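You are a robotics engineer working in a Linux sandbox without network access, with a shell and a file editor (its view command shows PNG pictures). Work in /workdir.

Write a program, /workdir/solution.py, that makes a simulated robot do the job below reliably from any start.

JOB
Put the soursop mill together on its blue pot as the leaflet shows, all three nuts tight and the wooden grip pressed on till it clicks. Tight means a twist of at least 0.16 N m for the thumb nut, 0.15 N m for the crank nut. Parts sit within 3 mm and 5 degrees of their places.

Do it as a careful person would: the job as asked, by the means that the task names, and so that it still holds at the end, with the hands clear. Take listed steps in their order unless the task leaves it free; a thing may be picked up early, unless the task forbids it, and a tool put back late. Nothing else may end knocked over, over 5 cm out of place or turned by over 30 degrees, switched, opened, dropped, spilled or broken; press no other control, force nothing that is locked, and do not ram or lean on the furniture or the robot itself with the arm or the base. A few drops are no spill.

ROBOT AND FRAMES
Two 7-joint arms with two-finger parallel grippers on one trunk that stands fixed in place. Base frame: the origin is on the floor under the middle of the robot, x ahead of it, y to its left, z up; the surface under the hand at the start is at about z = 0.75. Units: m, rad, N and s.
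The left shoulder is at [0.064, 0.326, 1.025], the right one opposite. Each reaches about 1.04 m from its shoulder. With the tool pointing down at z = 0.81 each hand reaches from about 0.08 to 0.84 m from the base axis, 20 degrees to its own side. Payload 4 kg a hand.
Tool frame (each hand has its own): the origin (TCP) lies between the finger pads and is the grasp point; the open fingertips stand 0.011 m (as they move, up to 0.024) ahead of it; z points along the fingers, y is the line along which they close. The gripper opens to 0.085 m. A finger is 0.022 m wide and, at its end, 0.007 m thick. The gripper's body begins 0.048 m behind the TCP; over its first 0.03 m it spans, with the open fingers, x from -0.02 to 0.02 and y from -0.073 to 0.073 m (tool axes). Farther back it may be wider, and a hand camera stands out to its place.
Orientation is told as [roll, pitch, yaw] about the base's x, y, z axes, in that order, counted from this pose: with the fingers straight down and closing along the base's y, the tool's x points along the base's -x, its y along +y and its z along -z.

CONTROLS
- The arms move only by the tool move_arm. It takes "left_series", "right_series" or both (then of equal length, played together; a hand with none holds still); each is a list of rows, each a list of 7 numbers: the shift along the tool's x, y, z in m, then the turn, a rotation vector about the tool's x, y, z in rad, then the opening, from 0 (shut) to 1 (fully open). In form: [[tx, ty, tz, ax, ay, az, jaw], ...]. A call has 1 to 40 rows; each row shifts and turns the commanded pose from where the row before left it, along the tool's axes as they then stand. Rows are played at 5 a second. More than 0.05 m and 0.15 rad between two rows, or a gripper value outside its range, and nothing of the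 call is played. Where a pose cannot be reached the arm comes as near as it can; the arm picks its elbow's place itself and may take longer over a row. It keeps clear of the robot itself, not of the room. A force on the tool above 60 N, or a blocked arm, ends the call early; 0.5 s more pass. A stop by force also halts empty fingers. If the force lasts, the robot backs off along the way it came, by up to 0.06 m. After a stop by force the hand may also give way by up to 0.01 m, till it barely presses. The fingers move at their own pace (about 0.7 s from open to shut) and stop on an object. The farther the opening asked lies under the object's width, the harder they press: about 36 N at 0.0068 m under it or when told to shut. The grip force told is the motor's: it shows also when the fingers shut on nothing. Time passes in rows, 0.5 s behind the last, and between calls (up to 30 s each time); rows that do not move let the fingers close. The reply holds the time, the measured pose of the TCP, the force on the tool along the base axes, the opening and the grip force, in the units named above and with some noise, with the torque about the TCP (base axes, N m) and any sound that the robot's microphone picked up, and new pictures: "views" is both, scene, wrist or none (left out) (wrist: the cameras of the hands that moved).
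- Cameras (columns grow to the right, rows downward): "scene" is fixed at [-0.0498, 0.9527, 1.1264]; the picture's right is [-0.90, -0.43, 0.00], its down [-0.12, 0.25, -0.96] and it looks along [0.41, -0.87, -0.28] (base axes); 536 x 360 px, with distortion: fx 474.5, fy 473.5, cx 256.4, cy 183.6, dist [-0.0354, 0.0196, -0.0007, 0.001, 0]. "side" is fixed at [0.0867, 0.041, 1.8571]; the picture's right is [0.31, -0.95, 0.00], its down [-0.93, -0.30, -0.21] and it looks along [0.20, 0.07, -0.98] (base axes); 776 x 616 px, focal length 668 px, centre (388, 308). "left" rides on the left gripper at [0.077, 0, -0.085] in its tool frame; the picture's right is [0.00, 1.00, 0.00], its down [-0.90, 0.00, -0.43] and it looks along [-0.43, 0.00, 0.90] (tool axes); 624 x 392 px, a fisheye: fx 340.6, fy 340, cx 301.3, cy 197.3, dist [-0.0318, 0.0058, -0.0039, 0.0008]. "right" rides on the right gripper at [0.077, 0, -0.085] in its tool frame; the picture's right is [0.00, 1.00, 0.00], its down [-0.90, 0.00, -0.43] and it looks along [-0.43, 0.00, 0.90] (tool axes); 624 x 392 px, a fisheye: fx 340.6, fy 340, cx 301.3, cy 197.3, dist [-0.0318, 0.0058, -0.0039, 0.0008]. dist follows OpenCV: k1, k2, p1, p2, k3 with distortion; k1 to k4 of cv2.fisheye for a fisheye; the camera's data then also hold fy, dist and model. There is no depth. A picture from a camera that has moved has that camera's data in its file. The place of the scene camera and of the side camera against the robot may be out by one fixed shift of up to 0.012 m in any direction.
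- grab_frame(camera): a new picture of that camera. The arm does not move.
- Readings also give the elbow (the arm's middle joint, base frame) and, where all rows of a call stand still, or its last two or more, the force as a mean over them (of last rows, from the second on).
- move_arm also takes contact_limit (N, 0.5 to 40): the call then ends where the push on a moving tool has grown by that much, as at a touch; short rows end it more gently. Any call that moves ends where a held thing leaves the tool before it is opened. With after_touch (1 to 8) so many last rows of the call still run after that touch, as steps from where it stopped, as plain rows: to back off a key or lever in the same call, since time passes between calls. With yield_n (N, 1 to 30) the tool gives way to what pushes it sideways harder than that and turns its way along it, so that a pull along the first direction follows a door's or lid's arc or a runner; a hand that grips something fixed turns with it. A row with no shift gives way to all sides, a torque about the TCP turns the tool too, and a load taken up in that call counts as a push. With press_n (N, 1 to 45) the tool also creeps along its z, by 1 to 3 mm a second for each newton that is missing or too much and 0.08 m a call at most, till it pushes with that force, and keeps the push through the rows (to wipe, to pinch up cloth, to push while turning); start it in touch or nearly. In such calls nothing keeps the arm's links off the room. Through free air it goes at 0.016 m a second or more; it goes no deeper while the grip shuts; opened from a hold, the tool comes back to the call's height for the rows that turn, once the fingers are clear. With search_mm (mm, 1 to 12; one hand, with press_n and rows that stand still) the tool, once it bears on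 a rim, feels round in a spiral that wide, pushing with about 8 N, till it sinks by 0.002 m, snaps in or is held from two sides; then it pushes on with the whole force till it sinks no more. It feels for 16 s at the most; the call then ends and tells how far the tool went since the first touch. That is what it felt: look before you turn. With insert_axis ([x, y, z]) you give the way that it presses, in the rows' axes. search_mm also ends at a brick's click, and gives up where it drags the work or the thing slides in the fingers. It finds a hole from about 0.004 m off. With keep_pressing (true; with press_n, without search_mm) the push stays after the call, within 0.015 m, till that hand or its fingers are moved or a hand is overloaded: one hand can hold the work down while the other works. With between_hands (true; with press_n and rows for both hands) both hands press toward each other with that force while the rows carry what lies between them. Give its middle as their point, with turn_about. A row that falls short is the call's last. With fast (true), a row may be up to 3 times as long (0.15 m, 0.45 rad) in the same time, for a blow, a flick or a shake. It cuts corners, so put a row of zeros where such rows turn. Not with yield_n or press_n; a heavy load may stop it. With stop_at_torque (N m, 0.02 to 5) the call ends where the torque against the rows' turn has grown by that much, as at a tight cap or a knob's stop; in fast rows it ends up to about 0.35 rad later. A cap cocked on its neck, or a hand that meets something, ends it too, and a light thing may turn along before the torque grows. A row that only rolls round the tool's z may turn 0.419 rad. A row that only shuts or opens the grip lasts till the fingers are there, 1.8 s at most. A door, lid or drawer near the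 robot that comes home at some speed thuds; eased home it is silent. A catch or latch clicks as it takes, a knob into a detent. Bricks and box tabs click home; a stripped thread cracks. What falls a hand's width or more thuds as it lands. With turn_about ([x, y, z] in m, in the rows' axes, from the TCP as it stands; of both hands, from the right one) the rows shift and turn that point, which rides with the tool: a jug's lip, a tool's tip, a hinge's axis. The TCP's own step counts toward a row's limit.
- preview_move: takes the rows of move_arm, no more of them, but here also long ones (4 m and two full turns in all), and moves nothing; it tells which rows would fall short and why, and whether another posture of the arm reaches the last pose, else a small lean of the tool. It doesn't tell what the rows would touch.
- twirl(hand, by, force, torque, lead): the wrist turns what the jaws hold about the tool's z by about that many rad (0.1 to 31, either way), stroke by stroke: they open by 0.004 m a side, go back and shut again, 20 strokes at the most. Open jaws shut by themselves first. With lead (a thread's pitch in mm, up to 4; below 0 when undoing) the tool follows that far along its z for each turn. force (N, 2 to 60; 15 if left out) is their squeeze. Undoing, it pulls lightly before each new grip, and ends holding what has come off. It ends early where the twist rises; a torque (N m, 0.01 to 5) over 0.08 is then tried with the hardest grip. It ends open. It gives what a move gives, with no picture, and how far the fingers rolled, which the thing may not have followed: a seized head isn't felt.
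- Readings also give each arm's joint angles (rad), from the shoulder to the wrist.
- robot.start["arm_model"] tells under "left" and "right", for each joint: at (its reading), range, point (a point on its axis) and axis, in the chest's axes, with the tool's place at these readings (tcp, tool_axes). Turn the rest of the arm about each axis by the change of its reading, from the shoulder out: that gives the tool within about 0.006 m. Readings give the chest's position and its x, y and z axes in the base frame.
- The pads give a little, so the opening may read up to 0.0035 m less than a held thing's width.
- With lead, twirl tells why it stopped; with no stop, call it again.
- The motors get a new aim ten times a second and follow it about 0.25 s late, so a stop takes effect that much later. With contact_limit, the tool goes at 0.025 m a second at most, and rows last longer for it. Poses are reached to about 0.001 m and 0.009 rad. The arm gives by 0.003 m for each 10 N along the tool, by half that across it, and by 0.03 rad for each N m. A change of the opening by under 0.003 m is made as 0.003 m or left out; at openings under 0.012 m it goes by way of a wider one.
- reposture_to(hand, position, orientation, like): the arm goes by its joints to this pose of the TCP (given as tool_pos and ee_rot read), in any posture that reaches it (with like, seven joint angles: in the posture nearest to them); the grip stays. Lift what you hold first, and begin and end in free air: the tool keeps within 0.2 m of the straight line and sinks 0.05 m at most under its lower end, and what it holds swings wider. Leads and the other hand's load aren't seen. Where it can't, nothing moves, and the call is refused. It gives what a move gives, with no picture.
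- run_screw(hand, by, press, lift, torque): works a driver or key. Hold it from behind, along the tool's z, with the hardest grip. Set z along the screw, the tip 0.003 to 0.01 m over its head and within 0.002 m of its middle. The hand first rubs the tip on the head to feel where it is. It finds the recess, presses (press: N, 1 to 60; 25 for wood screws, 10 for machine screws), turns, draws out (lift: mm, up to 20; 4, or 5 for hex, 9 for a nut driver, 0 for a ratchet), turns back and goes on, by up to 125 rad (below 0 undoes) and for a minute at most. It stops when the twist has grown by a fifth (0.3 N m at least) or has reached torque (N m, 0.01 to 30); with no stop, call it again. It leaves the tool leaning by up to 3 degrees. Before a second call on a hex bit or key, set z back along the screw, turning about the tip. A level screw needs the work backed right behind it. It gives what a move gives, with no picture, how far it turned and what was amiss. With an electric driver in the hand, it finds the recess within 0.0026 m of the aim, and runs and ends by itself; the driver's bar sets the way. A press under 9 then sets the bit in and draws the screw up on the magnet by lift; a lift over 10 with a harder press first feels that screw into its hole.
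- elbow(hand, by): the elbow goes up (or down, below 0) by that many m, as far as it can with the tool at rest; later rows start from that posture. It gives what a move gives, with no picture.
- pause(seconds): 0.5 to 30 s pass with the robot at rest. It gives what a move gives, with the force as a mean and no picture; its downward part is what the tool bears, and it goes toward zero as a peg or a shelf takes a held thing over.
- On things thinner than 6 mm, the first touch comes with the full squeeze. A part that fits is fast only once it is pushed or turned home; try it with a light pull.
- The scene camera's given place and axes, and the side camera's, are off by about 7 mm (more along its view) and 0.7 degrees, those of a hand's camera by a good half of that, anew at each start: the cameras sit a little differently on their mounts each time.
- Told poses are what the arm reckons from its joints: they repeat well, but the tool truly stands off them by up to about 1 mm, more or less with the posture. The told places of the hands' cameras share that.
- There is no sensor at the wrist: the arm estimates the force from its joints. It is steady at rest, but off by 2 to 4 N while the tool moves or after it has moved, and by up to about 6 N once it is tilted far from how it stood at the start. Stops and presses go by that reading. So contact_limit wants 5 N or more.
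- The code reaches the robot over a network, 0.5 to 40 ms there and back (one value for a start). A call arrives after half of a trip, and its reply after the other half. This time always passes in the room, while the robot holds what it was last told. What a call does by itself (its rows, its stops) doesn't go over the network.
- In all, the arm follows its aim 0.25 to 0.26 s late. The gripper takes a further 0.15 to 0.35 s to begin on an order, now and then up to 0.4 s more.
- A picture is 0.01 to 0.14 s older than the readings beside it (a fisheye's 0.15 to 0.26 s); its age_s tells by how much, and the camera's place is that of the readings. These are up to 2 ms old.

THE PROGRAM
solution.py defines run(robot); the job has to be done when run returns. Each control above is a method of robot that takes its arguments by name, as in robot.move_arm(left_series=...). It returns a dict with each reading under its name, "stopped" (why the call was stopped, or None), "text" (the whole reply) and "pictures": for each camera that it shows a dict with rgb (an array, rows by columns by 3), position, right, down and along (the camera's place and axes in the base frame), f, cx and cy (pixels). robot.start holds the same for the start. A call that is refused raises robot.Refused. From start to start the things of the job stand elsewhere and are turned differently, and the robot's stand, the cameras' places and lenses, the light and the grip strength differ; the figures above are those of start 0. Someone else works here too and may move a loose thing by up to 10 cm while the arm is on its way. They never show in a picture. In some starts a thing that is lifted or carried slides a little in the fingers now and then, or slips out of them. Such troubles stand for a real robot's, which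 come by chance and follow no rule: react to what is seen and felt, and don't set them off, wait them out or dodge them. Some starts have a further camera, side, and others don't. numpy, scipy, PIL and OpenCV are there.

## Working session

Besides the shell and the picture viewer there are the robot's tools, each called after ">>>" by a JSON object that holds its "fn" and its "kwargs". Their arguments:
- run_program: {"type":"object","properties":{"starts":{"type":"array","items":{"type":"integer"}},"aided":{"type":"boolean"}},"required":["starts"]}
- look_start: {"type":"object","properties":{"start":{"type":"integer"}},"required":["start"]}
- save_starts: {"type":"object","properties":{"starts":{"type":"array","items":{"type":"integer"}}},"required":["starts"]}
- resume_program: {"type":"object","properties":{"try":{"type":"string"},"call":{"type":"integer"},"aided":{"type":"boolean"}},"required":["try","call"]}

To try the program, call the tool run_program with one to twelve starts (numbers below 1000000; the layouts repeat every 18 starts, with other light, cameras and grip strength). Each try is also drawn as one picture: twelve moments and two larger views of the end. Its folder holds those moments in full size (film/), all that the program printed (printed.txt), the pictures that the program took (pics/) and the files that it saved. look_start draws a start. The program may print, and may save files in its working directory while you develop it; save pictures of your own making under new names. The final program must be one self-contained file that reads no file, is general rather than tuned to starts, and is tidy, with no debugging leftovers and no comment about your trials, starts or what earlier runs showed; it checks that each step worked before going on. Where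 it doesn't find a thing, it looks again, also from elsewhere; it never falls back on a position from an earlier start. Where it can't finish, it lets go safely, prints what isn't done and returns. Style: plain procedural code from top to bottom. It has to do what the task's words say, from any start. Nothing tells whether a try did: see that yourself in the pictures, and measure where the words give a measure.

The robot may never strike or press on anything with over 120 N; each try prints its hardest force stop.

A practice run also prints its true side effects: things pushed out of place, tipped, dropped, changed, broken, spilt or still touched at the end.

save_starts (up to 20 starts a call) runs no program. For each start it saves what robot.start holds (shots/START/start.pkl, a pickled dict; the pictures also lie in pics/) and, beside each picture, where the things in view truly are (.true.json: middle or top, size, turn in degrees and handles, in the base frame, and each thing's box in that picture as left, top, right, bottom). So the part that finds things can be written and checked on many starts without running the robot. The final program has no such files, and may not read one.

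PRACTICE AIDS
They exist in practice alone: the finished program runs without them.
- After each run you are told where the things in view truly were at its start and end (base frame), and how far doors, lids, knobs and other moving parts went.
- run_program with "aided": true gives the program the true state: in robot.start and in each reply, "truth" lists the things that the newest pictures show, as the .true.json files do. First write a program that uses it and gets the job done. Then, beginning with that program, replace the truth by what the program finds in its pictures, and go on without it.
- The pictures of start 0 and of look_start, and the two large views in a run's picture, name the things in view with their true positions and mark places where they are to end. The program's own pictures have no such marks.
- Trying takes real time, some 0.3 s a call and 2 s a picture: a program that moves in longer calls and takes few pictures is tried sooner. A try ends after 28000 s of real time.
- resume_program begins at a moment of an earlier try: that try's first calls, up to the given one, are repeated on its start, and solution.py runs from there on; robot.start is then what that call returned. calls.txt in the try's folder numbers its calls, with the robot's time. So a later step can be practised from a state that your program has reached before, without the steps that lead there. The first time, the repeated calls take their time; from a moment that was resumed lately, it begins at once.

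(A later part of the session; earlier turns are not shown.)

>>> {"fn": "run_program", "kwargs": {"starts": [92,97,99,100,101,102], "aided": true}}

```text
start 92: the program ran to its end; ended at 2043 s after 883 calls; force stops 0; side effects: none; picture: runs/042_start92/film.png
truly, at the start (base frame, m): enamel catch pot middle [0.589, 0.036, 0.785], turned 135.0 degrees; mill hopper middle [0.587, 0.354, 0.799], turned -89.0 degrees; sieve disc middle [0.418, 0.242, 0.768], turned 107.0 degrees; red paddle rotor middle [0.68, -0.358, 0.804], turned 107.0 degrees; coil spring middle [0.678, -0.229, 0.769], turned 125.0 degrees; brass bush middle [0.557, -0.218, 0.763], turned -63.0 degrees; bridge bar middle [0.415, -0.262, 0.771], turned -90.0 degrees; crank arm middle [0.597, -0.207, 0.773], turned -121.0 degrees; thumb nut middle [0.382, 0.436, 0.766], turned 30.0 degrees; thumb nut middle [0.449, 0.47, 0.766], turned -119.0 degrees; crank nut middle [0.665, -0.142, 0.767], turned -121.0 degrees; wooden crank grip middle [0.578, -0.443, 0.763], turned 146.0 degrees; soursop mill parts board middle [0.527, 0.353, 0.754], turned -89.0 degrees; soursop mill parts board middle [0.525, -0.262, 0.764], turned -90.0 degrees; soursop mill leaflet middle [0.838, 0.011, 0.883], turned -97.0 degrees
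truly, at the end (base frame, m): enamel catch pot middle [0.59, 0.036, 0.785], turned 134.0 degrees; mill hopper middle [0.591, 0.034, 0.841], turned 72.0 degrees; sieve disc middle [0.592, 0.034, 0.814], turned 110.0 degrees; red paddle rotor middle [0.592, 0.035, 0.861], turned 72.0 degrees; coil spring middle [0.592, 0.035, 0.845], turned 118.0 degrees; brass bush middle [0.592, 0.035, 0.861], turned -66.0 degrees; bridge bar middle [0.591, 0.035, 0.869], turned -108.0 degrees; crank arm middle [0.601, 0.062, 0.904], turned 71.0 degrees; thumb nut middle [0.618, 0.12, 0.88], turned 30.0 degrees; thumb nut middle [0.563, -0.051, 0.88], turned -112.0 degrees; crank nut middle [0.593, 0.036, 0.911], turned -152.0 degrees; wooden crank grip middle [0.611, 0.089, 0.922], turned -152.0 degrees; soursop mill parts board middle [0.525, -0.262, 0.764], turned -90.0 degrees
The mill is together.

start 97: the program ran to its end; ended at 2480 s after 1058 calls; force stops 0; side effects: none; picture: runs/042_start97/film.png
truly, at the start (base frame, m): enamel catch pot middle [0.604, -0.033, 0.785], turned 157.0 degrees; mill hopper middle [0.674, 0.348, 0.799], turned 53.0 degrees; sieve disc middle [0.448, 0.152, 0.768], turned -160.0 degrees; red paddle rotor middle [0.697, -0.42, 0.808], turned 69.0 degrees; coil spring middle [0.483, -0.432, 0.769], turned -4.0 degrees; brass bush middle [0.589, -0.496, 0.763], turned 125.0 degrees; bridge bar middle [0.461, -0.344, 0.771], turned -101.0 degrees; crank arm middle [0.403, -0.352, 0.77], turned 96.0 degrees; thumb nut middle [0.46, 0.327, 0.766], turned -80.0 degrees; thumb nut middle [0.502, 0.326, 0.766], turned -13.0 degrees; crank nut middle [0.517, -0.363, 0.767], turned -11.0 degrees; wooden crank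 grip middle [0.693, -0.333, 0.771], turned -129.0 degrees; soursop mill parts board middle [0.586, 0.253, 0.754], turned -80.0 degrees; soursop mill parts board middle [0.57, -0.364, 0.764], turned -101.0 degrees; soursop mill leaflet middle [0.88, -0.037, 0.883], turned -89.0 degrees
truly, at the end (base frame, m): enamel catch pot middle [0.604, -0.034, 0.785], turned 157.0 degrees; mill hopper middle [0.603, -0.035, 0.841], turned -110.0 degrees; sieve disc middle [0.603, -0.036, 0.814], turned -163.0 degrees; red paddle rotor middle [0.604, -0.035, 0.861], turned 71.0 degrees; coil spring middle [0.604, -0.034, 0.845], turned 10.0 degrees; brass bush middle [0.604, -0.034, 0.861], turned 118.0 degrees; bridge bar middle [0.604, -0.035, 0.869], turned -110.0 degrees; crank arm middle [0.614, -0.007, 0.904], turned 70.0 degrees; thumb nut middle [0.572, -0.119, 0.88], turned -113.0 degrees; thumb nut middle [0.634, 0.05, 0.88], turned -13.0 degrees; crank nut middle [0.604, -0.033, 0.911], turned -18.0 degrees; wooden crank grip middle [0.624, 0.02, 0.921], turned 78.0 degrees; soursop mill parts board middle [0.57, -0.364, 0.764], turned -101.0 degrees
The mill is together.

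start 99: the program ran to its end; ended at 2362 s after 1056 calls; force stops 0; side effects: none; picture: runs/042_start99/film.png
truly, at the start (base frame, m): enamel catch pot middle [0.379, 0.042, 0.785], turned 157.0 degrees; mill hopper middle [0.568, 0.404, 0.799], turned -16.0 degrees; sieve disc middle [0.319, 0.271, 0.768], turned -16.0 degrees; red paddle rotor middle [0.418, -0.432, 0.801], turned -28.0 degrees; coil spring middle [0.574, -0.152, 0.769], turned 140.0 degrees; brass bush middle [0.362, -0.402, 0.759], turned 180.0 degrees; bridge bar middle [0.315, -0.251, 0.771], turned -98.0 degrees; crank arm middle [0.44, -0.125, 0.772], turned 56.0 degrees; thumb nut middle [0.302, 0.381, 0.766], turned 62.0 degrees; thumb nut middle [0.36, 0.48, 0.761], turned 31.0 degrees; crank nut middle [0.55, -0.259, 0.767], turned -41.0 degrees; wooden crank grip middle [0.424, -0.266, 0.771], turned -156.0 degrees; soursop mill parts board middle [0.424, -0.266, 0.764], turned -98.0 degrees; soursop mill parts board middle [0.444, 0.335, 0.754], turned -90.0 degrees; soursop mill leaflet middle [0.751, 0.006, 0.883], turned -95.0 degrees
truly, at the end (base frame, m): enamel catch pot middle [0.38, 0.042, 0.785], turned 156.0 degrees; mill hopper middle [0.379, 0.044, 0.841], turned 60.0 degrees; sieve disc middle [0.379, 0.042, 0.814], turned -8.0 degrees; red paddle rotor middle [0.381, 0.044, 0.861], turned -118.0 degrees; coil spring middle [0.381, 0.043, 0.845], turned 124.0 degrees; brass bush middle [0.381, 0.043, 0.861], turned 80.0 degrees; bridge bar middle [0.38, 0.043, 0.869], turned -120.0 degrees; crank arm middle [0.396, 0.069, 0.904], turned 59.0 degrees; thumb nut middle [0.425, 0.121, 0.88], turned 50.0 degrees; thumb nut middle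 [0.334, -0.034, 0.88], turned 84.0 degrees; crank nut middle [0.382, 0.045, 0.911], turned -71.0 degrees; wooden crank grip middle [0.411, 0.093, 0.921], turned -36.0 degrees; soursop mill parts board middle [0.424, -0.266, 0.764], turned -98.0 degrees; soursop mill parts board middle [0.444, 0.335, 0.754], turned -90.0 degrees
Trouble: the bush slipped out of the fingers.
Trouble: the second thumb nut slipped out of the fingers.
The mill is together.

start 100: the program ran to its end; ended at 2127 s after 908 calls; force stops 0; side effects: none; picture: runs/042_start100/film.png
truly, at the start (base frame, m): enamel catch pot middle [0.444, 0.064, 0.785], turned -85.0 degrees; mill hopper middle [0.506, 0.327, 0.799], turned -95.0 degrees; sieve disc middle [0.266, 0.304, 0.768], turned 92.0 degrees; red paddle rotor middle [0.615, -0.285, 0.801], turned 75.0 degrees; coil spring middle [0.482, -0.372, 0.758], turned -178.0 degrees; brass bush middle [0.272, -0.069, 0.755], turned 5.0 degrees; bridge bar middle [0.315, -0.221, 0.771], turned -88.0 degrees; crank arm middle [0.391, -0.147, 0.783], turned 90.0 degrees; thumb nut middle [0.371, 0.492, 0.766], turned -21.0 degrees; thumb nut middle [0.372, 0.347, 0.766], turned -168.0 degrees; crank nut middle [0.44, -0.342, 0.767], turned -8.0 degrees; wooden crank grip middle [0.542, -0.119, 0.771], turned 77.0 degrees; soursop mill parts board middle [0.425, -0.217, 0.764], turned -88.0 degrees; soursop mill parts board middle [0.42, 0.392, 0.754], turned -100.0 degrees; soursop mill leaflet middle [0.743, 0.007, 0.883], turned -90.0 degrees
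truly, at the end (base frame, m): enamel catch pot middle [0.445, 0.066, 0.785], turned -85.0 degrees; mill hopper middle [0.445, 0.067, 0.841], turned -111.0 degrees; sieve disc middle [0.446, 0.066, 0.814], turned 84.0 degrees; red paddle rotor middle [0.447, 0.067, 0.861], turned 71.0 degrees; coil spring middle [0.447, 0.067, 0.845], turned 26.0 degrees; brass bush middle [0.447, 0.067, 0.861], turned 71.0 degrees; bridge bar middle [0.446, 0.067, 0.869], turned 69.0 degrees; crank arm middle [0.458, 0.095, 0.904], turned 69.0 degrees; thumb nut middle [0.477, 0.151, 0.88], turned -43.0 degrees; thumb nut middle [0.414, -0.018, 0.88], turned 174.0 degrees; crank nut middle [0.448, 0.069, 0.911], turned -48.0 degrees; wooden crank grip middle [0.468, 0.121, 0.921], turned 6.0 degrees; soursop mill parts board middle [0.42, 0.392, 0.754], turned -100.0 degrees; soursop mill parts board middle [0.425, -0.216, 0.764], turned -88.0 degrees
The mill is together.

start 101: the program ran to its end; ended at 2293 s after 1031 calls; force stops 0; side effects: none; picture: runs/042_start101/film.png
truly, at the start (base frame, m): enamel catch pot middle [0.458, 0.059, 0.785], turned -71.0 degrees; mill hopper middle [0.55, 0.39, 0.799], turned -102.0 degrees; sieve disc middle [0.383, 0.291, 0.768], turned -88.0 degrees; red paddle rotor middle [0.59, -0.398, 0.808], turned 4.0 degrees; coil spring middle [0.419, -0.12, 0.761], turned 46.0 degrees; brass bush middle [0.467, -0.272, 0.763], turned -137.0 degrees; bridge bar middle [0.398, -0.278, 0.771], turned -88.0 degrees; crank arm middle [0.338, -0.201, 0.768], turned -91.0 degrees; thumb nut middle [0.401, 0.477, 0.766], turned 169.0 degrees; thumb nut middle [0.64, 0.22, 0.761], turned -111.0 degrees; crank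 nut middle [0.63, -0.283, 0.767], turned 107.0 degrees; wooden crank grip middle [0.481, -0.204, 0.771], turned -115.0 degrees; soursop mill parts board middle [0.508, -0.274, 0.764], turned -88.0 degrees; soursop mill parts board middle [0.475, 0.354, 0.754], turned -88.0 degrees; soursop mill leaflet middle [0.773, 0.107, 0.883], turned -91.0 degrees
truly, at the end (base frame, m): enamel catch pot middle [0.458, 0.059, 0.785], turned -71.0 degrees; mill hopper middle [0.458, 0.06, 0.841], turned -111.0 degrees; sieve disc middle [0.458, 0.059, 0.814], turned -83.0 degrees; red paddle rotor middle [0.459, 0.061, 0.861], turned 71.0 degrees; coil spring middle [0.459, 0.061, 0.845], turned 121.0 degrees; brass bush middle [0.46, 0.061, 0.861], turned -99.0 degrees; bridge bar middle [0.459, 0.061, 0.869], turned 69.0 degrees; crank arm middle [0.47, 0.089, 0.904], turned 69.0 degrees; thumb nut middle [0.426, -0.023, 0.88], turned 170.0 degrees; thumb nut middle [0.491, 0.144, 0.88], turned 134.0 degrees; crank nut middle [0.46, 0.063, 0.911], turned 78.0 degrees; wooden crank grip middle [0.481, 0.115, 0.921], turned -168.0 degrees; soursop mill parts board middle [0.508, -0.274, 0.764], turned -88.0 degrees; soursop mill parts board middle [0.475, 0.354, 0.754], turned -88.0 degrees
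Trouble: the sieve slipped out of the fingers.
The mill is together.

start 102: the program ran to its end; ended at 2192 s after 986 calls; force stops 0; side effects: none; picture: runs/042_start102/film.png
truly, at the start (base frame, m): enamel catch pot middle [0.397, 0.047, 0.785], turned 156.0 degrees; mill hopper middle [0.516, 0.377, 0.799], turned -73.0 degrees; sieve disc middle [0.302, 0.259, 0.768], turned 43.0 degrees; red paddle rotor middle [0.44, -0.382, 0.805], turned -107.0 degrees; coil spring middle [0.441, -0.271, 0.769], turned 135.0 degrees; brass bush middle [0.27, -0.175, 0.763], turned -67.0 degrees; bridge bar middle [0.319, -0.253, 0.771], turned -85.0 degrees; crank arm middle [0.42, -0.168, 0.773], turned 101.0 degrees; thumb nut middle [0.316, 0.475, 0.766], turned 16.0 degrees; thumb nut middle [0.337, 0.421, 0.766], turned -145.0 degrees; crank nut middle [0.277, -0.11, 0.762], turned 56.0 degrees; wooden crank grip middle [0.539, -0.274, 0.771], turned 128.0 degrees; soursop mill parts board middle [0.428, -0.242, 0.764], turned -85.0 degrees; soursop mill parts board middle [0.439, 0.35, 0.754], turned -88.0 degrees; soursop mill leaflet middle [0.736, 0.021, 0.883], turned -88.0 degrees
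truly, at the end (base frame, m): enamel catch pot middle [0.398, 0.048, 0.785], turned 156.0 degrees; mill hopper middle [0.399, 0.048, 0.841], turned -117.0 degrees; sieve disc middle [0.399, 0.048, 0.814], turned 40.0 degrees; red paddle rotor middle [0.4, 0.049, 0.861], turned -115.0 degrees; coil spring middle [0.4, 0.048, 0.845], turned 119.0 degrees; brass bush middle [0.401, 0.049, 0.861], turned -86.0 degrees; bridge bar middle [0.4, 0.049, 0.869], turned 63.0 degrees; crank arm middle [0.415, 0.075, 0.904], turned 62.0 degrees; thumb nut middle [0.358, -0.032, 0.88], turned -5.0 degrees; thumb nut middle [0.44, 0.128, 0.88], turned -157.0 degrees; crank nut middle [0.402, 0.051, 0.911], turned -99.0 degrees; wooden crank grip middle [0.428, 0.1, 0.921], turned -22.0 degrees; soursop mill parts board middle [0.428, -0.242, 0.764], turned -85.0 degrees; soursop mill parts board middle [0.439, 0.35, 0.754], turned -88.0 degrees
Trouble: the bar slipped out of the fingers.
The mill is together.
```

```bash
cd /workdir; python3 tmp/tn.py 042 | cut -c1-200; for s in runs/042_start*; do echo "== $s"; grep -E "FENCE|HELD|PRINT|PRESSED|TURN|DETOUR|REFUSED|leant" $s/log.txt | cut -c1-130; done
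```

```text
042_start100 thumb nut turned 2160+10 rolled 2160-16 then [57.  0.  1.  0.] hop 0.0
042_start100 thumb nut turned 2160+11 rolled 2160+2 then [57.  0. 17.  0.] hop -1.0
042_start100 crank nut turned 2160+30 rolled 2160-5 then [44.  2.] hop 4.0
042_start101 thumb nut turned 2160+2 rolled 2160-15 then [21.  1.] hop 0.0
042_start101 thumb nut turned 2160+6 rolled 2160+2 then [36. 57.  0.  2.  1.] hop -1.0
042_start101 crank nut turned 2160+24 rolled 2160-5 then [2. 2.] hop 4.0
042_start102 thumb nut turned 2160+9 rolled 2160+5 then [23.  1.] hop 0.0
042_start102 thumb nut turned 2160+19 rolled 2160-10 then [2. 1.] hop -1.0
042_start102 crank nut turned 2160+29 rolled 2160-11 then [16.  1.] hop 6.0
042_start92 thumb nut turned 2160+6 rolled 2160-20 then [17.  2.] hop 0.0
042_start92 thumb nut turned 2160-3 rolled 2160-8 then [2. 2.] hop -2.0
042_start92 crank nut turned 2160+29 rolled 2160-2 then [17.  8.] hop 1.0
042_start97 thumb nut turned 2160+5 rolled 2160-29 then [57.  1. 11. 57.  9.  1.  0.] hop 2.0
042_start97 thumb nut turned 2160+3 rolled 2160-8 then [57.  8.  1. 57.  2.  2.  1.] hop -2.0
042_start97 crank nut turned 2160+29 rolled 2160-18 then [17.  2.] hop 0.0
042_start99 thumb nut turned 2160+8 rolled 2160+5 then [11.  2.] hop 0.0
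042_start99 thumb nut turned 2160+9 rolled 2160-9 then [21.  2.  1.] hop -2.0
042_start99 crank nut turned 2160+29 rolled 2160-11 then [11.  1.] hop 2.0
== runs/042_start100
[93 183s] DETOUR True
[93 183s] REFUSED reposture_to it found no way there; nothing moved
[503 836s] FENCE right lean 26@-155 [420.6  18.5 894.8]
[520 864s] HELD [419.9  18.5 897.9] [419.4  18.7 890.1] [-1.6 -5.  13.9]
[606 1210s] FENCE left lean 26@25 [466.7 114.9 895. ]
[621 1231s] HELD [467.4 115.7 897.4] [467.3 115.9 891.6] [-1.9  2.2 12.3]
[760 1679s] FENCE right lean 25@-35 [513.4  18.4 821.3]
[780 1709s] HELD [514.1  20.2 816.9] [513.8  18.3 808.9] [-0.1 -0.7 12.2]
[861 2044s] PRESSED True
[883 2081s] TURN-8.6 [0.9 2.4] [445.6  69.2 890.7] tilt 3.6@26 yaw 77.7
[907 2127s] PRINT The mill is together.
== runs/042_start101
[91 171s] REFUSED reposture_to it found no way there; nothing moved
[92 175s] REFUSED reposture_to it found no way there; nothing moved
[105 198s] DETOUR True
[187 322s] PRINT Trouble: the sieve slipped out of the fingers.
[572 906s] FENCE right lean 16@-110 [441.8  12.2 896.6]
[589 935s] HELD [442.5  12.1 897.9] [442.3  12.  890. ] [-3.5 -0.4 15.4]
[669 1249s] FENCE left lean 26@25 [481.2 108.3 895.1]
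[684 1270s] HELD [483.3 108.7 897.1] [483.2 109.  891.3] [-1.3  1.3 13.9]
[859 1807s] FENCE right lean 25@-38 [523.7   8.7 821.6]
[878 1832s] HELD [524.8  10.3 817.1] [524.4   8.6 808.8] [-3.3  0.4 14.5]
[960 2169s] PRESSED False
[982 2208s] PRESSED True
[1005 2248s] TURN-3.2 [1.2 2.3] [459.5  62.4 889.6] tilt 1.9@36 yaw 71.9
[1029 2293s] PRINT The mill is together.
== runs/042_start102
[92 178s] REFUSED reposture_to it found no way there; nothing moved
[94 185s] DETOUR True
[406 666s] PRINT Trouble: the bar slipped out of the fingers.
[507 813s] FENCE right lean 26@-116 [375.   -2.7 894.7]
[524 841s] HELD [374.8  -4.3 897.5] [374.5  -3.8 889.7] [-6.2 -1.7 16.9]
[603 1166s] FENCE left lean 26@19 [426.2  92.2 894.7]
[618 1186s] HELD [428.3  92.5 897.1] [428.1  92.6 891.3] [-3.1  4.7 11.9]
[793 1665s] FENCE right lean 25@-41 [461.5  -8.1 821.1]
[812 1691s] HELD [462.1  -7.2 815.8] [462.5  -8.4 807.6] [-2.3  0.  15.8]
[894 2025s] PRESSED False
[916 2068s] PRESSED True
[939 2110s] TURN-8.0 [1.7 1.8] [400.2  49.6 890.1] tilt 3.3@48 yaw 70.7
[961 2148s] TURN0.4 [2.  1.6] [400.3  49.4 889.7] tilt 1.6@-1 yaw 62.4
[985 2192s] PRINT The mill is together.
== runs/042_start92
[103 191s] DETOUR True
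[464 757s] FENCE right lean 26@-150 [570.7 -15.  894.5]
[483 783s] HELD [570.4 -15.4 896.9] [570.3 -15.7 887.1] [-4.4 -3.8 14. ]
[562 1096s] FENCE left lean 16@75 [602.6  85.7 896.1]
[581 1121s] HELD [602.9  86.5 898. ] [602.7  86.5 888.1] [-4.6  3.2 14.7]
[714 1538s] FENCE left lean 25@149 [518.4  80.1 821.4]
[733 1568s] HELD [520.4  78.5 818.6] [518.   80.1 810.5] [-1.6  3.7 14.5]
[814 1920s] PRESSED False
[836 1960s] PRESSED True
[859 2002s] TURN-8.8 [0.7 2.5] [591.3  36.5 889.5] tilt 3.1@48 yaw 80.7
[883 2043s] PRINT The mill is together.
== runs/042_start97
[66 95s] REFUSED reposture_to it found no way there; nothing moved
[465 789s] FENCE right lean 26@-155 [580.1 -83.5 894.9]
[482 814s] HELD [579.4 -84.1 896.7] [578.6 -84.3 889. ] [-2.4 -2.4 13.2]
[607 1276s] FENCE left lean 16@71 [618.9  14.3 896.6]
[628 1309s] HELD [619.7  15.1 898.3] [619.6  15.4 886.5] [-4.   4.5 11.5]
[709 1699s] REFUSED reposture_to it found no way there; nothing moved
[709 1699s] REFUSED reposture_to it found no way there; nothing moved
[801 1863s] FENCE left lean 25@146 [533.1  13.2 821.4]
[822 1894s] HELD [534.8  12.3 818.7] [532.2  14.  809.6] [-2.   3.2 11.4]
[939 2279s] REFUSED reposture_to it found no way there; nothing moved
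[939 2279s] REFUSED reposture_to it found no way there; nothing moved
[986 2361s] PRESSED True
[1007 2399s] TURN-0.0 [2.  1.4] [604.6 -34.  890.7] tilt 2.0@72 yaw 69.8
[1029 2435s] TURN-0.4 [0.6 2.1] [603.2 -33.1 890.7] tilt 1.7@10 yaw 70.2
[1053 2480s] PRINT The mill is together.
== runs/042_start99
[377 643s] PRINT Trouble: the bush slipped out of the fingers.
[559 921s] FENCE right lean 26@-73 [358.8  -7.1 894.9]
[574 943s] HELD [359.4  -8.3 898.2] [359.2  -8.4 892.3] [-2.9 -1.6 13.3]
[642 1245s] PRINT Trouble: the second thumb nut slipped out of the fingers.
[711 1348s] REFUSED reposture_to it found no way there; nothing moved
[757 1430s] FENCE left lean 26@17 [408.8  85.9 894.7]
[772 1451s] HELD [410.2  86.9 897.1] [410.   86.9 891.3] [-1.   2.  15.9]
[908 1908s] FENCE right lean 25@-44 [439.6 -15.2 821.3]
[928 1938s] HELD [440.1 -14.3 817.1] [440.7 -15.2 809.6] [ 1.   0.4 14.2]
[1009 2280s] PRESSED True
[1031 2317s] TURN-4.3 [1.8 2.5] [381.5  45.9 889.2] tilt 3.0@7 yaw 64.1
[1055 2362s] PRINT The mill is together.
```

```bash
cd /workdir; for s in 041_start92 041_start100 042_start92 042_start100 042_start97; do echo == $s; grep CHECKPOINT runs/$s/log.txt | awk 'NR%5==1{print} END{print}' | cut -c1-100; done; uptime; nproc; ps aux --sort=-%cpu | head -5 | cut -c1-200; for r in 036 037 038 039 040 041 042; do d=$(ls -d runs/${r}_* | head -1); echo $r $(ls -d runs/${r}_* | wc -l) $(for x in runs/${r}_*; do grep "CHECKPOINT end" $x/log.txt | awk '{print $6"/"$8}'; done); done
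```

```text
== 041_start92
[100 195s] CHECKPOINT 100_hopper real 548 cpu 69 rss 279
[257 453s] CHECKPOINT 257_rotor real 830 cpu 87 rss 279
[371 632s] CHECKPOINT 371_bar real 1025 cpu 103 rss 279
[796 1588s] CHECKPOINT 796_first_thumb_nut real 2444 cpu 196 rss 279
[1055 1980s] CHECKPOINT end real 2882 cpu 249 rss 279
[1055 1980s] CHECKPOINT end real 2882 cpu 249 rss 279
== 041_start100
[139 251s] CHECKPOINT 139_hopper real 616 cpu 74 rss 264
[296 501s] CHECKPOINT 296_rotor real 886 cpu 92 rss 264
[410 689s] CHECKPOINT 410_bar real 1103 cpu 104 rss 264
[631 1380s] CHECKPOINT 631_first_thumb_nut real 2364 cpu 122 rss 264
[801 1922s] CHECKPOINT 801_crank_nut real 3252 cpu 145 rss 264
[976 2409s] CHECKPOINT 976_line_up real 4280 cpu 171 rss 264
[988 2432s] CHECKPOINT end real 4299 cpu 173 rss 264
== 042_start92
[102 189s] CHECKPOINT 102_hopper real 291 cpu 54 rss 264
[257 440s] CHECKPOINT 257_rotor real 526 cpu 68 rss 264
[371 616s] CHECKPOINT 371_bar real 699 cpu 81 rss 264
[609 1366s] CHECKPOINT 609_second_thumb_nut real 2953 cpu 95 rss 264
[769 1835s] CHECKPOINT 769_grip real 4361 cpu 123 rss 264
[883 2043s] CHECKPOINT end real 4662 cpu 151 rss 264
[883 2043s] CHECKPOINT end real 4662 cpu 151 rss 264
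== 042_start100
[139 258s] CHECKPOINT 139_hopper real 347 cpu 56 rss 264
[296 504s] CHECKPOINT 296_rotor real 580 cpu 71 rss 264
[410 692s] CHECKPOINT 410_bar real 767 cpu 80 rss 264
[655 1505s] CHECKPOINT 655_second_thumb_nut real 3161 cpu 95 rss 264
[819 1971s] CHECKPOINT 819_grip real 4502 cpu 124 rss 264
[907 2127s] CHECKPOINT end real 4715 cpu 145 rss 264
== 042_start97
[106 194s] CHECKPOINT 106_hopper real 299 cpu 60 rss 277
[261 450s] CHECKPOINT 261_rotor real 533 cpu 74 rss 277
[372 633s] CHECKPOINT 372_bar real 710 cpu 82 rss 277
[667 1616s] CHECKPOINT 667_second_thumb_nut real 3604 cpu 105 rss 277
[858 2152s] CHECKPOINT 858_grip real 5249 cpu 146 rss 277
[1053 2480s] CHECKPOINT end real 5651 cpu 179 rss 277
[1053 2480s] CHECKPOINT end real 5651 cpu 179 rss 277
 16:23:25 up  8:45,  0 users,  load average: 0.01, 0.06, 0.08
2
USER       PID %CPU %MEM    VSZ   RSS TTY      STAT START   TIME COMMAND
root       434  0.8  0.0      0     0 ?        I    07:37   4:14 [kdamond.0]
root         1  0.6  0.3  66200 13788 ?        S<Ll 07:37   3:31 /process_api --firecracker-init --addr 0.0.0.0:2024 --max-ws-buffer-size 32768 --block-local-connections --log-vsock-port 5002 --contro
root      5422  0.0  0.0      0     0 ?        I    14:33   0:01 [kworker/1:2-cgroup_pidlist_destroy]
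036 1
037 1
038 12 3182/155 902/110 3240/160 3077/151 3884/239 4273/294 3474/195 3289/172 3302/168 4813/734 3231/154 3081/156
039 12 3749/245 3588/207 2016/270 3429/201 3349/203 4428/241 3418/216 3384/206 3604/208 3526/202 3653/286 3482/221
040 12 1867/206 4450/405 1709/176 1735/179 2551/288 6300/182 6300/201 1849/194 6164/227 6133/212 5863/303 6109/210
041 12 4299/173 4309/378 3240/226 3762/177 3785/195 2882/249 3606/163 3760/185 3893/179 3763/179 4417/181 3816/170
042 6 4715/145 5120/162 4608/166 4662/151 5651/179 5054/170
```

```bash
cd /workdir && for s in 71 79 81 86 87 89 98; do echo "== $s"; grep "NUT first" runs/040_start$s/log.txt | sed -e 's/.*NUT first thumb nut //' -e 's/the twist at the wrist rose to the torque asked for/TQ/' | cut -c1-60 | tr '\n' ';' | sed -e 's/base [-0-9]* \[[^;]*//g' ; echo; done; for r in 037 038 039; do python3 tmp/tn.py $r | grep thumb | cut -c1-100; done | head -60
```

```text
== 71
start ;tq 0.1 rolled 859 None N+139 ;tq 0.1 rolled 770 None N-171 ;tq 0.1 rolled 511 STOP N-7 ;tq 0.28 rolled 57 None N+6 ;tq 0.1 rolled 1 STOP N+6 ;tq 0.28 rolled 2 STOP N+6 ;tq 0.28 rolled 2 STOP N+6 ;
== 79
start ;tq 0.1 rolled 859 None N+140 ;tq 0.1 rolled 780 None N-162 ;tq 0.1 rolled 502 STOP N-8 ;tq 0.16 rolled 2 STOP N+3 ;tq 0.22 rolled 1 STOP N+5 ;tq 0.28 rolled 2 STOP N+7 ;tq 0.34 rolled 1 STOP N+7 ;tq 0.42 rolled 57 None N+8 ;tq 0.28 rolled 2 STOP N+8 ;tq 0.28 rolled 30 STOP N+9 ;
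== 81
start ;tq 0.1 rolled 859 None N+139 ;tq 0.1 rolled 830 None N-112 ;tq 0.1 rolled 450 STOP N-11 ;tq 0.16 rolled 2 STOP N-7 ;tq 0.22 rolled 1 STOP N-6 ;tq 0.28 rolled 2 STOP N+4 ;tq 0.34 rolled 1 STOP N+9 ;tq 0.42 rolled 2 STOP N+12 ;tq 0.28 rolled 1 STOP N+12 ;tq 0.28 rolled 0 STOP N+12 ;
== 86
start ;tq 0.1 rolled 859 None N+138 ;tq 0.1 rolled 810 None N-132 ;tq 0.1 rolled 476 STOP N-5 ;tq 0.16 rolled 1 STOP N+3 ;tq 0.22 rolled 21 STOP N+7 ;tq 0.28 rolled 2 STOP N+8 ;tq 0.34 rolled 1 STOP N+10 ;tq 0.42 rolled 57 None N+11 ;tq 0.28 rolled 1 STOP N+11 ;tq 0.28 rolled 1 STOP N+11 ;
== 87
start ;tq 0.1 rolled 859 None N+142 ;tq 0.1 rolled 780 None N-156 ;tq 0.1 rolled 502 STOP N-2 ;tq 0.16 rolled 1 STOP N+6 ;tq 0.22 rolled 1 STOP N+10 ;tq 0.28 rolled 1 STOP N+12 ;tq 0.34 rolled 1 STOP N+13 ;tq 0.42 rolled 36 STOP N+14 ;tq 0.28 rolled 0 STOP N+14 ;tq 0.28 rolled 0 STOP N+14 ;
== 89
start ;tq 0.1 rolled 859 None N+141 ;tq 0.1 rolled 780 None N-157 ;tq 0.1 rolled 502 STOP N-1 ;tq 0.28 rolled 29 STOP N+8 ;tq 0.28 rolled 1 STOP N+10 ;
== 98
start ;tq 0.1 rolled 859 None N+142 ;tq 0.1 rolled 790 None N-147 ;tq 0.1 rolled 475 STOP N-1 ;tq 0.16 rolled 1 STOP N-5 ;tq 0.22 rolled 2 STOP N-1 ;tq 0.28 rolled 1 STOP N+4 ;tq 0.34 rolled 2 STOP N+9 ;tq 0.42 rolled 2 STOP N+13 ;tq 0.28 rolled 0 STOP N+13 ;tq 0.28 rolled 0 STOP N+14 ;
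038_start54 thumb nut turned 2160+12 rolled 2160-15 then [2.] hop 0.0
038_start54 thumb nut turned 2160+15 rolled 2160-5 then [1.] hop -3.0
038_start56 thumb nut turned 2160+17 rolled 2160-20 then [39.] hop -3.0
038_start56 thumb nut turned 2160+12 rolled 2160-9 then [57.  0.  2.] hop -7.0
038_start68 thumb nut turned 2160+18 rolled 2160-25 then [39.] hop -3.0
038_start68 thumb nut turned 2160+17 rolled 2160-15 then [1.] hop -5.0
038_start69 thumb nut turned 2160+13 rolled 2160-19 then [20.] hop -1.0
038_start69 thumb nut turned 2160+15 rolled 2160-10 then [57.  0.  1.] hop -4.0
038_start70 thumb nut turned 2160+15 rolled 2160-19 then [2.] hop -6.0
038_start70 thumb nut turned 2160+16 rolled 2160+1 then [1.] hop -3.0
038_start71 thumb nut turned 2160+14 rolled 2160-30 then [57.  1.  8.] hop -7.0
038_start71 thumb nut turned 2160+16 rolled 2160+18 then [2.] hop -4.0
038_start75 thumb nut turned 2160+14 rolled 2160+1 then [57.  1. 11.] hop -10.0
038_start75 thumb nut turned 2160+16 rolled 2160-5 then [2.] hop -3.0
038_start76 thumb nut turned 2160+13 rolled 2160+1 then [39.] hop -5.0
038_start76 thumb nut turned 2160+16 rolled 2160-5 then [30.] hop -5.0
038_start80 thumb nut turned 2160+12 rolled 2160+1 then [2.] hop -1.0
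038_start80 thumb nut turned 2160+18 rolled 2160+11 then [2.] hop -3.0
038_start81 thumb nut turned 2160+17 rolled 2160+5 then [11.] hop -6.0
038_start81 thumb nut turned 2160+14 rolled 2160-1 then [10.] hop -3.0
038_start84 thumb nut turned 2160+12 rolled 2160-20 then [17.] hop -5.0
038_start84 thumb nut turned 2160+16 rolled 2160-11 then [39.] hop -4.0
039_start73 thumb nut turned 2160+15 rolled 2160-0 then [2.] hop -4.0
039_start73 thumb nut turned 2160+14 rolled 2160-16 then [16.] hop -2.0
039_start77 thumb nut turned 2160+15 rolled 2160-25 then [2.] hop -2.0
039_start77 thumb nut turned 2160+18 rolled 2160-15 then [1.] hop -4.0
039_start79 thumb nut turned 2160+15 rolled 2160-20 then [39.] hop -4.0
039_start79 thumb nut turned 2160+11 rolled 2160-1 then [1.] hop 0.0
039_start82 thumb nut turned 2160+17 rolled 2160-15 then [2.] hop -4.0
039_start82 thumb nut turned 2160+12 rolled 2160-11 then [15.] hop 0.0
039_start83 thumb nut turned 2160+13 rolled 2160-16 then [57.  2. 57.  0. 57.  1.] hop -8.0
039_start83 thumb nut turned 2160+10 rolled 2160-2157 then [] hop -2.0
039_start83 thumb nut turned 2160+0 rolled 2160-2080 then [57.  0.] hop -8.0
039_start83 thumb nut turned 2160+0 rolled 2160-2101 then [57.  3.  2.  0.] hop -8.0
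039_start83 thumb nut turned 2160+0 rolled 2160-2159 then [] hop -1.0
039_start85 thumb nut turned 2160+16 rolled 2160-5 then [2.] hop -5.0
039_start85 thumb nut turned 2160+16 rolled 2160-11 then [1.] hop -2.0
039_start86 thumb nut turned 2160+16 rolled 2160-25 then [36.] hop -7.0
039_start86 thumb nut turned 2160+18 rolled 2160-31 then [39.] hop -4.0
039_start87 thumb nut turned 2160+24 rolled 2160-19 then [40.] hop -13.0
039_start87 thumb nut turned 2160+14 rolled 2160-0 then [1.] hop -6.0
039_start88 thumb nut turned 2160+13 rolled 2160-19 then [57. 13.  2.] hop -6.0
039_start88 thumb nut turned 2160+14 rolled 2160+1 then [39.] hop -7.0
039_start89 thumb nut turned 2160+15 rolled 2160-19 then [39.] hop -2.0
039_start89 thumb nut turned 2160+14 rolled 2160-19 then [2.] hop 1.0
039_start98 thumb nut turned 2160+15 rolled 2160-19 then [44.] hop -10.0
039_start98 thumb nut turned 2160+19 rolled 2160-0 then [40.] hop -14.0
```

```bash
cd /workdir && for s in 041_start100 041_start90 041_start93 042_start100 042_start92 042_start99; do echo "== $s $(grep CHECKPOINT runs/$s/log.txt | awk '{print substr($4,index($4,"_")+1,5)":"$6}' | tr '\n' ' ')"; done; awk '/twirl/' runs/042_start92/trace.txt | cut -c1-170; awk '/twirl/' runs/042_start97/trace.txt | cut -c1-170
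```

```text
== 041_start100 hoppe:616 hoppe:703 sieve:720 sieve:791 rotor:805 rotor:886 sprin:900 sprin:969 bush:987 bush:1085 bar:1103 bar:1228 first:1243 first:1952 first:2194 first:2364 secon:2378 secon:3082 crank:3134 crank:3227 crank:3252 crank:4138 grip:4154 grip:4223 line_:4238 line_:4280 end:4299 
== 041_start90 hoppe:570 hoppe:653 sieve:669 sieve:747 rotor:763 rotor:849 sprin:864 sprin:931 bush:949 bush:1031 bar:1046 bar:1147 first:1166 first:1670 secon:1685 secon:2248 crank:2262 crank:2365 crank:2384 crank:3498 grip:3517 grip:3621 grip:3668 line_:3691 line_:3742 end:3762 
== 041_start93 hoppe:564 hoppe:646 sieve:662 sieve:736 rotor:751 rotor:841 sprin:856 sprin:935 bush:949 bush:1024 bar:1038 bar:1135 first:1154 first:1666 secon:1680 secon:2237 crank:2252 crank:2360 crank:2382 crank:3433 grip:3451 grip:3529 line_:3545 line_:3589 end:3606 
== 042_start100 hoppe:347 hoppe:422 sieve:434 sieve:493 rotor:505 rotor:580 sprin:593 sprin:660 bush:680 bush:754 bar:767 bar:848 first:861 first:2116 secon:2139 secon:3161 crank:3172 crank:3245 crank:3260 crank:4480 grip:4502 grip:4602 line_:4621 line_:4686 end:4715 
== 042_start92 hoppe:291 hoppe:368 sieve:381 sieve:441 rotor:453 rotor:526 sprin:539 sprin:600 bush:613 bush:687 bar:699 bar:772 first:783 first:1756 secon:1773 secon:2953 crank:2965 crank:3051 crank:3066 crank:4335 grip:4361 grip:4493 grip:4554 line_:4577 line_:4637 end:4662 
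== 042_start99 hoppe:295 hoppe:367 sieve:380 sieve:441 rotor:452 rotor:521 sprin:538 sprin:601 bush:616 bush:717 bush:834 bar:847 bar:926 first:938 first:1828 secon:1846 secon:1898 secon:3369 crank:3381 crank:3456 crank:3473 crank:4827 grip:4848 grip:4956 line_:4973 line_:5032 end:5054 
484 845.1 twirl left 0 [612.5 122.7 909.1] [-0.52 -0.92 40.39] F[-1.4  0.7 -0.3] T[-0.19 -0.25 -0.02] w38.1  
487 908.0 twirl left 0 [612.2 122.8 907.1] [  0.52   0.11 -19.6 ] F[-0.3  1.1  1.2] T[-0.25 -0.33 -0.01] w38.1  
490 963.1 twirl left 0 [612.7 123.4 906.4] [ 0.4  -0.63 56.38] F[-0.2  1.3  2.2] T[-0.23 -0.14 -0.02] w37.5  the twist at the wrist rose to the torqu
493 978.5 twirl left 0 [611.9 123.3 906. ] [ 0.   -0.11 33.52] F[0.4 1.2 0.7] T[-0.25 -0.08  0.25] w38.9  the twist at the wrist rose to the torqu
496 993.6 twirl left 0 [612.8 123.3 904.8] [-0.11 -0.29 28.02] F[ 0.4  1.3 -0.1] T[-0.29  0.12  0.02] w38.1  the twist at the wrist rose to the torqu
586 1192.2 twirl right 0 [567.6 -50.6 906.1] [ 0.63  0.52 40.39] F[ 0.2  0.6 -0.1] T[-0.25 -0.04  0.08] w38.1  
589 1253.5 twirl right 0 [567.5 -51.  903.6] [ 0.4   0.23 20.63] F[-0.3 -0.6  0.8] T[ 0.02 -0.15 -0.07] w38.1  
592 1318.5 twirl right 0 [567.2 -50.6 902.2] [  0.29   0.4  175.61] F[-0.6  1.9  0.3] T[-0.3  -0.34 -0.01] w38.1  the twist at the wrist rose to the torqu
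595 1333.8 twirl right 0 [566.1 -50.3 902.1] [ -0.11  -0.17 167.36] F[-0.6  1.1  0.8] T[-0.2  -0.03 -0.08] w37.5  the twist at the wrist rose to the torqu
598 1350.0 twirl right 0 [565.8 -50.3 901.6] [ -0.23  -0.11 157.79] F[-0.8  1.6  1.3] T[-0.4  -0.22  0.17] w38.9  the twist at the wrist rose to the torqu
734 1633.6 twirl right 0 [589.3  38.5 933.9] [-0.92  0.   44.4 ] F[ 0.   1.4 -0.7] T[-0.07 -0.21 -0.03] w44.0  
737 1698.1 twirl right 0 [590.6  38.  933.2] [ 0.   -0.11 44.4 ] F[-0.8  2.6  0.3] T[-0.51 -0.23  0.  ] w43.5  
740 1767.3 twirl right 0 [589.2  36.8 932.2] [  -0.97    0.   -136.48] F[-2.2  0.4  0.3] T[-0.2  -0.42  0.12] w43.5  the twist at the wrist rose to the torqu
743 1782.6 twirl right 0 [588.8  35.4 930.9] [   0.06   -0.29 -161.69] F[-0.2  1.3 -0.8] T[-0.4  -0.27 -0.28] w44.8  the twist at the wrist rose to the torqu
746 1799.0 twirl right 0 [588.3  35.3 929.9] [  0.17   0.   172.69] F[ 0.   0.5 -1. ] T[-0.15  0.06 -0.06] w44.8  the twist at the wrist rose to the torqu
483 877.9 twirl left 0 [632.8  51.9 906.5] [ 0.   -0.29 35.52] F[-1.6  0.1 -2. ] T[-0.14 -0.37 -0.01] w38.0  
486 939.8 twirl left 0 [631.7  51.1 902.7] [  0.29  -0.11 -14.73] F[-0.6  1.7 -2.7] T[-0.21 -0.1  -0.09] w38.0  
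489 995.4 twirl left 0 [631.5  51.4 902.5] [ 0.    0.   46.41] F[ 0.1  1.4 -0.7] T[-0.24  0.04 -0.11] w38.0  the twist at the wrist rose to the torqu
492 1013.6 twirl left 0 [631.8  52.2 901.5] [ -0.23   0.17 -21.72] F[-1.2  1.8 -0.6] T[-0.22 -0.12 -0.12] w40.0  
495 1037.1 twirl left 0 [632.5  51.3 902.3] [ -0.11  -0.23 154.87] F[-0.5  3.3 -1.5] T[-0.43 -0.05 -0.14] w39.1  the twist at the wrist rose to the torqu
498 1053.4 twirl left 0 [631.8  51.8 901.8] [  0.     0.23 130.52] F[-1.6  0.6 -2.9] T[-0.22 -0.32 -0.06] w39.1  the twist at the wrist rose to the torqu
501 1072.7 twirl left 0 [631.8  51.8 901.5] [-0.17 -0.11 73.63] F[ 0.8  2.8 -1. ] T[-0.36  0.07 -0.02] w38.0  
504 1086.6 twirl left 0 [631.9  52.  901.3] [-0.29  0.11 60.39] F[-0.9  2.  -3. ] T[-0.16 -0.25 -0.06] w39.1  the twist at the wrist rose to the torqu
507 1101.3 twirl left 0 [631.7  51.8 901.3] [-0.11 -0.29 57.81] F[-0.5  1.3  1.4] T[-0.21 -0.1   0.02] w38.3  the twist at the wrist rose to the torqu
510 1115.9 twirl left 0 [631.4  51.8 902.2] [ 0.   -0.11 57.81] F[ 0.7  1.2 -3.2] T[-0.07  0.02 -0.1 ] w38.3  the twist at the wrist rose to the torqu
629 1370.4 twirl right 0 [ 575.1 -118.5  905.8] [-0.63  0.11 36.21] F[-1.1 -0.1 -0.1] T[-0.04  0.01  0.03] w38.0  
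632 1431.8 twirl right 0 [ 574.8 -118.4  904. ] [-0.8  -0.52 15.53] F[-0.5 -0.9 -0.8] T[-0.21  0.03 -0.14] w38.0  
635 1495.7 twirl right 0 [ 574.9 -118.5  903.1] [ -0.11  -0.8  174.18] F[ 0. -1.  0.] T[0.07 0.11 0.01] w38.3  the twist at the wrist rose to the torqu
638 1513.8 twirl right 0 [ 573.5 -118.7  901.9] [ -0.11   0.11 155.9 ] F[ 0.4 -0.4  1.8] T[0.02 0.05 0.03] w38.0  
641 1527.9 twirl right 0 [ 573.4 -118.6  901.5] [ -0.29   0.29 141.12] F[ 0.6 -0.7  0.2] T[ 0.2   0.23 -0.07] w39.1  the twist at the wrist rose to the torqu
644 1542.4 twirl right 0 [ 573.2 -118.2  901.6] [  0.     0.23 137.4 ] F[ 2.7 -0.8  0.9] T[-0.03  0.4  -0.02] w38.3  the twist at the wrist rose to the torqu
647 1551.7 twirl right 0 [ 573.7 -118.2  901.2] [-0.11 -0.11 80.21] F[ 1.  -1.1  2.2] T[0.08 0.15 0.11] w38.0  
650 1565.6 twirl right 0 [ 574.2 -117.4  901. ] [-0.11 -0.11 67.9 ] F[-0.6 -0.8  0.1] T[-0.03 -0.18  0.08] w39.1  the twist at the wrist rose to the torqu
653 1580.3 twirl right 0 [ 573.3 -118.4  901.7] [ 0.11  0.11 65.49] F[ 1.5 -1.   0.2] T[0.07 0.29 0.16] w38.3  the twist at the wrist rose to the torqu
656 1595.3 twirl right 0 [ 572.8 -118.3  902. ] [-0.06  0.   63.6 ] F[ 1.3 -1.3  1.6] T[ 0.14  0.41 -0.06] w38.3  the twist at the wrist rose to the torqu
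823 1956.5 twirl right 0 [602.5 -32.2 935.6] [-0.4  -0.69 41.71] F[0.6 0.8 1.6] T[-0.1   0.19  0.23] w44.7  
826 2020.2 twirl right 0 [602.2 -32.8 932.7] [ 0.11  0.23 31.4 ] F[-0.6 -1.6  0.6] T[0.26 0.04 0.08] w44.7  
829 2086.1 twirl right 0 [602.5 -33.1 932.4] [  -0.69   -0.11 -163.87] F[ 1.7  1.  -0.5] T[-0.32  0.38 -0.09] w44.1  the twist at the wrist rose to the torqu
832 2102.0 twirl right 0 [602.6 -33.8 931.2] [ -0.11   0.11 165.18] F[ 2.8 -1.   1.3] T[0.13 0.59 0.18] w44.1  the twist at the wrist rose to the torqu
835 2117.1 twirl right 0 [602.1 -33.9 931.1] [ -0.23   0.29 152.81] F[ 1.  -0.7 -1.5] T[-0.03  0.08  0.2 ] w43.5  the twist at the wrist rose to the torqu
```

```bash
cd /workdir; cat tmp/x12.py | head -60
```

```text
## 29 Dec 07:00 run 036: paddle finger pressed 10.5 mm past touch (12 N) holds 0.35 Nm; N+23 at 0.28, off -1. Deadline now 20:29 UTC
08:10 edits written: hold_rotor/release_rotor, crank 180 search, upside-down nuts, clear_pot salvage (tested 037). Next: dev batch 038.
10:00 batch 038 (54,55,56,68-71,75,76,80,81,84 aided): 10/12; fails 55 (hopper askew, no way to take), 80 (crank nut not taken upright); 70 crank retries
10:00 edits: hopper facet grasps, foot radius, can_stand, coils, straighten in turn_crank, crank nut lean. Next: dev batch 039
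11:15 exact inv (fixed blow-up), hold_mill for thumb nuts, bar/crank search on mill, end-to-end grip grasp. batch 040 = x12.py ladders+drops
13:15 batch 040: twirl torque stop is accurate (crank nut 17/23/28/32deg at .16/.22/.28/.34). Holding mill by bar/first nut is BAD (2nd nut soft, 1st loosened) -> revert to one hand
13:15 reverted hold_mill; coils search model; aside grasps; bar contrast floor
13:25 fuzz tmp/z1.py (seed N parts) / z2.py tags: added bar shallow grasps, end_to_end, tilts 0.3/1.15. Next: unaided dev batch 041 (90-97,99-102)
D.limit=6300
START=int(os.getcwd().split('start')[-1]) if 'start' in os.getcwd() else 0
LADDER=START in (83,87,98,81,79,86)
DROPS={78:{'bar':(0.02,0.03,0.6)},72:{'bar':(-0.035,0.0,-0.3),'grip':(0.07,-0.07,0)},74:{'bar':(0.0,-0.045,0.9),'crank':(0.0,0.02,0.3)},66:{'bar':(0.015,0.01,1.2)},71:{'crank':(0.01,-0.03,0.0)}}.get(START,{})
def nut_angle(hand,name):
    look(hand); p=tool(hand)[:3,3]
    L=[t for t in D.truth if NAMES.get(t['name'])==name.replace('first ','').replace('second ','')]
    B=[t for t in D.truth if NAMES.get(t['name'])==('rotor' if name=='crank nut' else 'hopper')]
    if not L or not B: return np.nan,''
    n=min(L,key=lambda t:np.linalg.norm(p-t['centre']))
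    return B[0]['yaw']-n['yaw'],f"base {B[0]['yaw']:.0f} {(np.array(B[0]['centre'][:2])*1000).round()} z {n['centre'][2]*1000:.0f} F {reading(hand,'wrist_force')} Fo {reading(other(hand),'wrist_force')}"
_screw=screw_down
def screw_down(hand,name,seat):
    ref,txt=nut_angle(hand,name); log('NUT',name,'start',txt); real=S.robot; state=dict(done=False)
    class R:
        def __getattr__(s,k):
            if k!='twirl': return getattr(real,k)
            def one(**kw):
                rep=real.twirl(**kw); note(rep); a,txt=nut_angle(hand,name)
                log('NUT',name,f"tq {kw['torque']} rolled {np.degrees(rep['fingers rolled']):.0f} {'STOP' if 'asked' in (rep['stopped'] or '') else rep['stopped']} N{wrap(a-ref,360):+.0f}",txt); return rep
            def f(**kw):
                if LADDER and kw['torque']==TIGHT and not state['done']:
                    state['done']=True; z=tool(hand)[2,3]
                    for t in (0.16,0.22,0.28,0.34)+(0.42,)*(name!='crank nut'):
                        one(**{**kw,'torque':t}); lose_aim(hand); S.opening[hand]=width_of(hand)
                        glide(hand,down_at([*tool(hand)[:2,3],z],azimuth(-tool(hand)[:3,0])))
                return one(**kw)
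            return f
    S.robot=R()
    try: return _screw(hand,name,seat)
    finally: S.robot=real
_thread=thread_on
def thread_on(hand,start,goal,*a):
    n=S.held[hand].name
    if n in DROPS:
        dx,dy,yaw=DROPS.pop(n); T=S.aim[hand]
        if n=='grip': dx,dy=S.places['pot'][:2,3]+[dx,dy]-T[:2,3]
        glide(hand,shifted(turned(T,UP*yaw,T[:3,3]),[dx,dy,0.005])); set_opening(hand,width_of(hand)+0.02); S.held[hand]=None; rest(1)
        raise Trouble(f'DEV DROP {n}')
    return _thread(hand,start,goal,*a)
```

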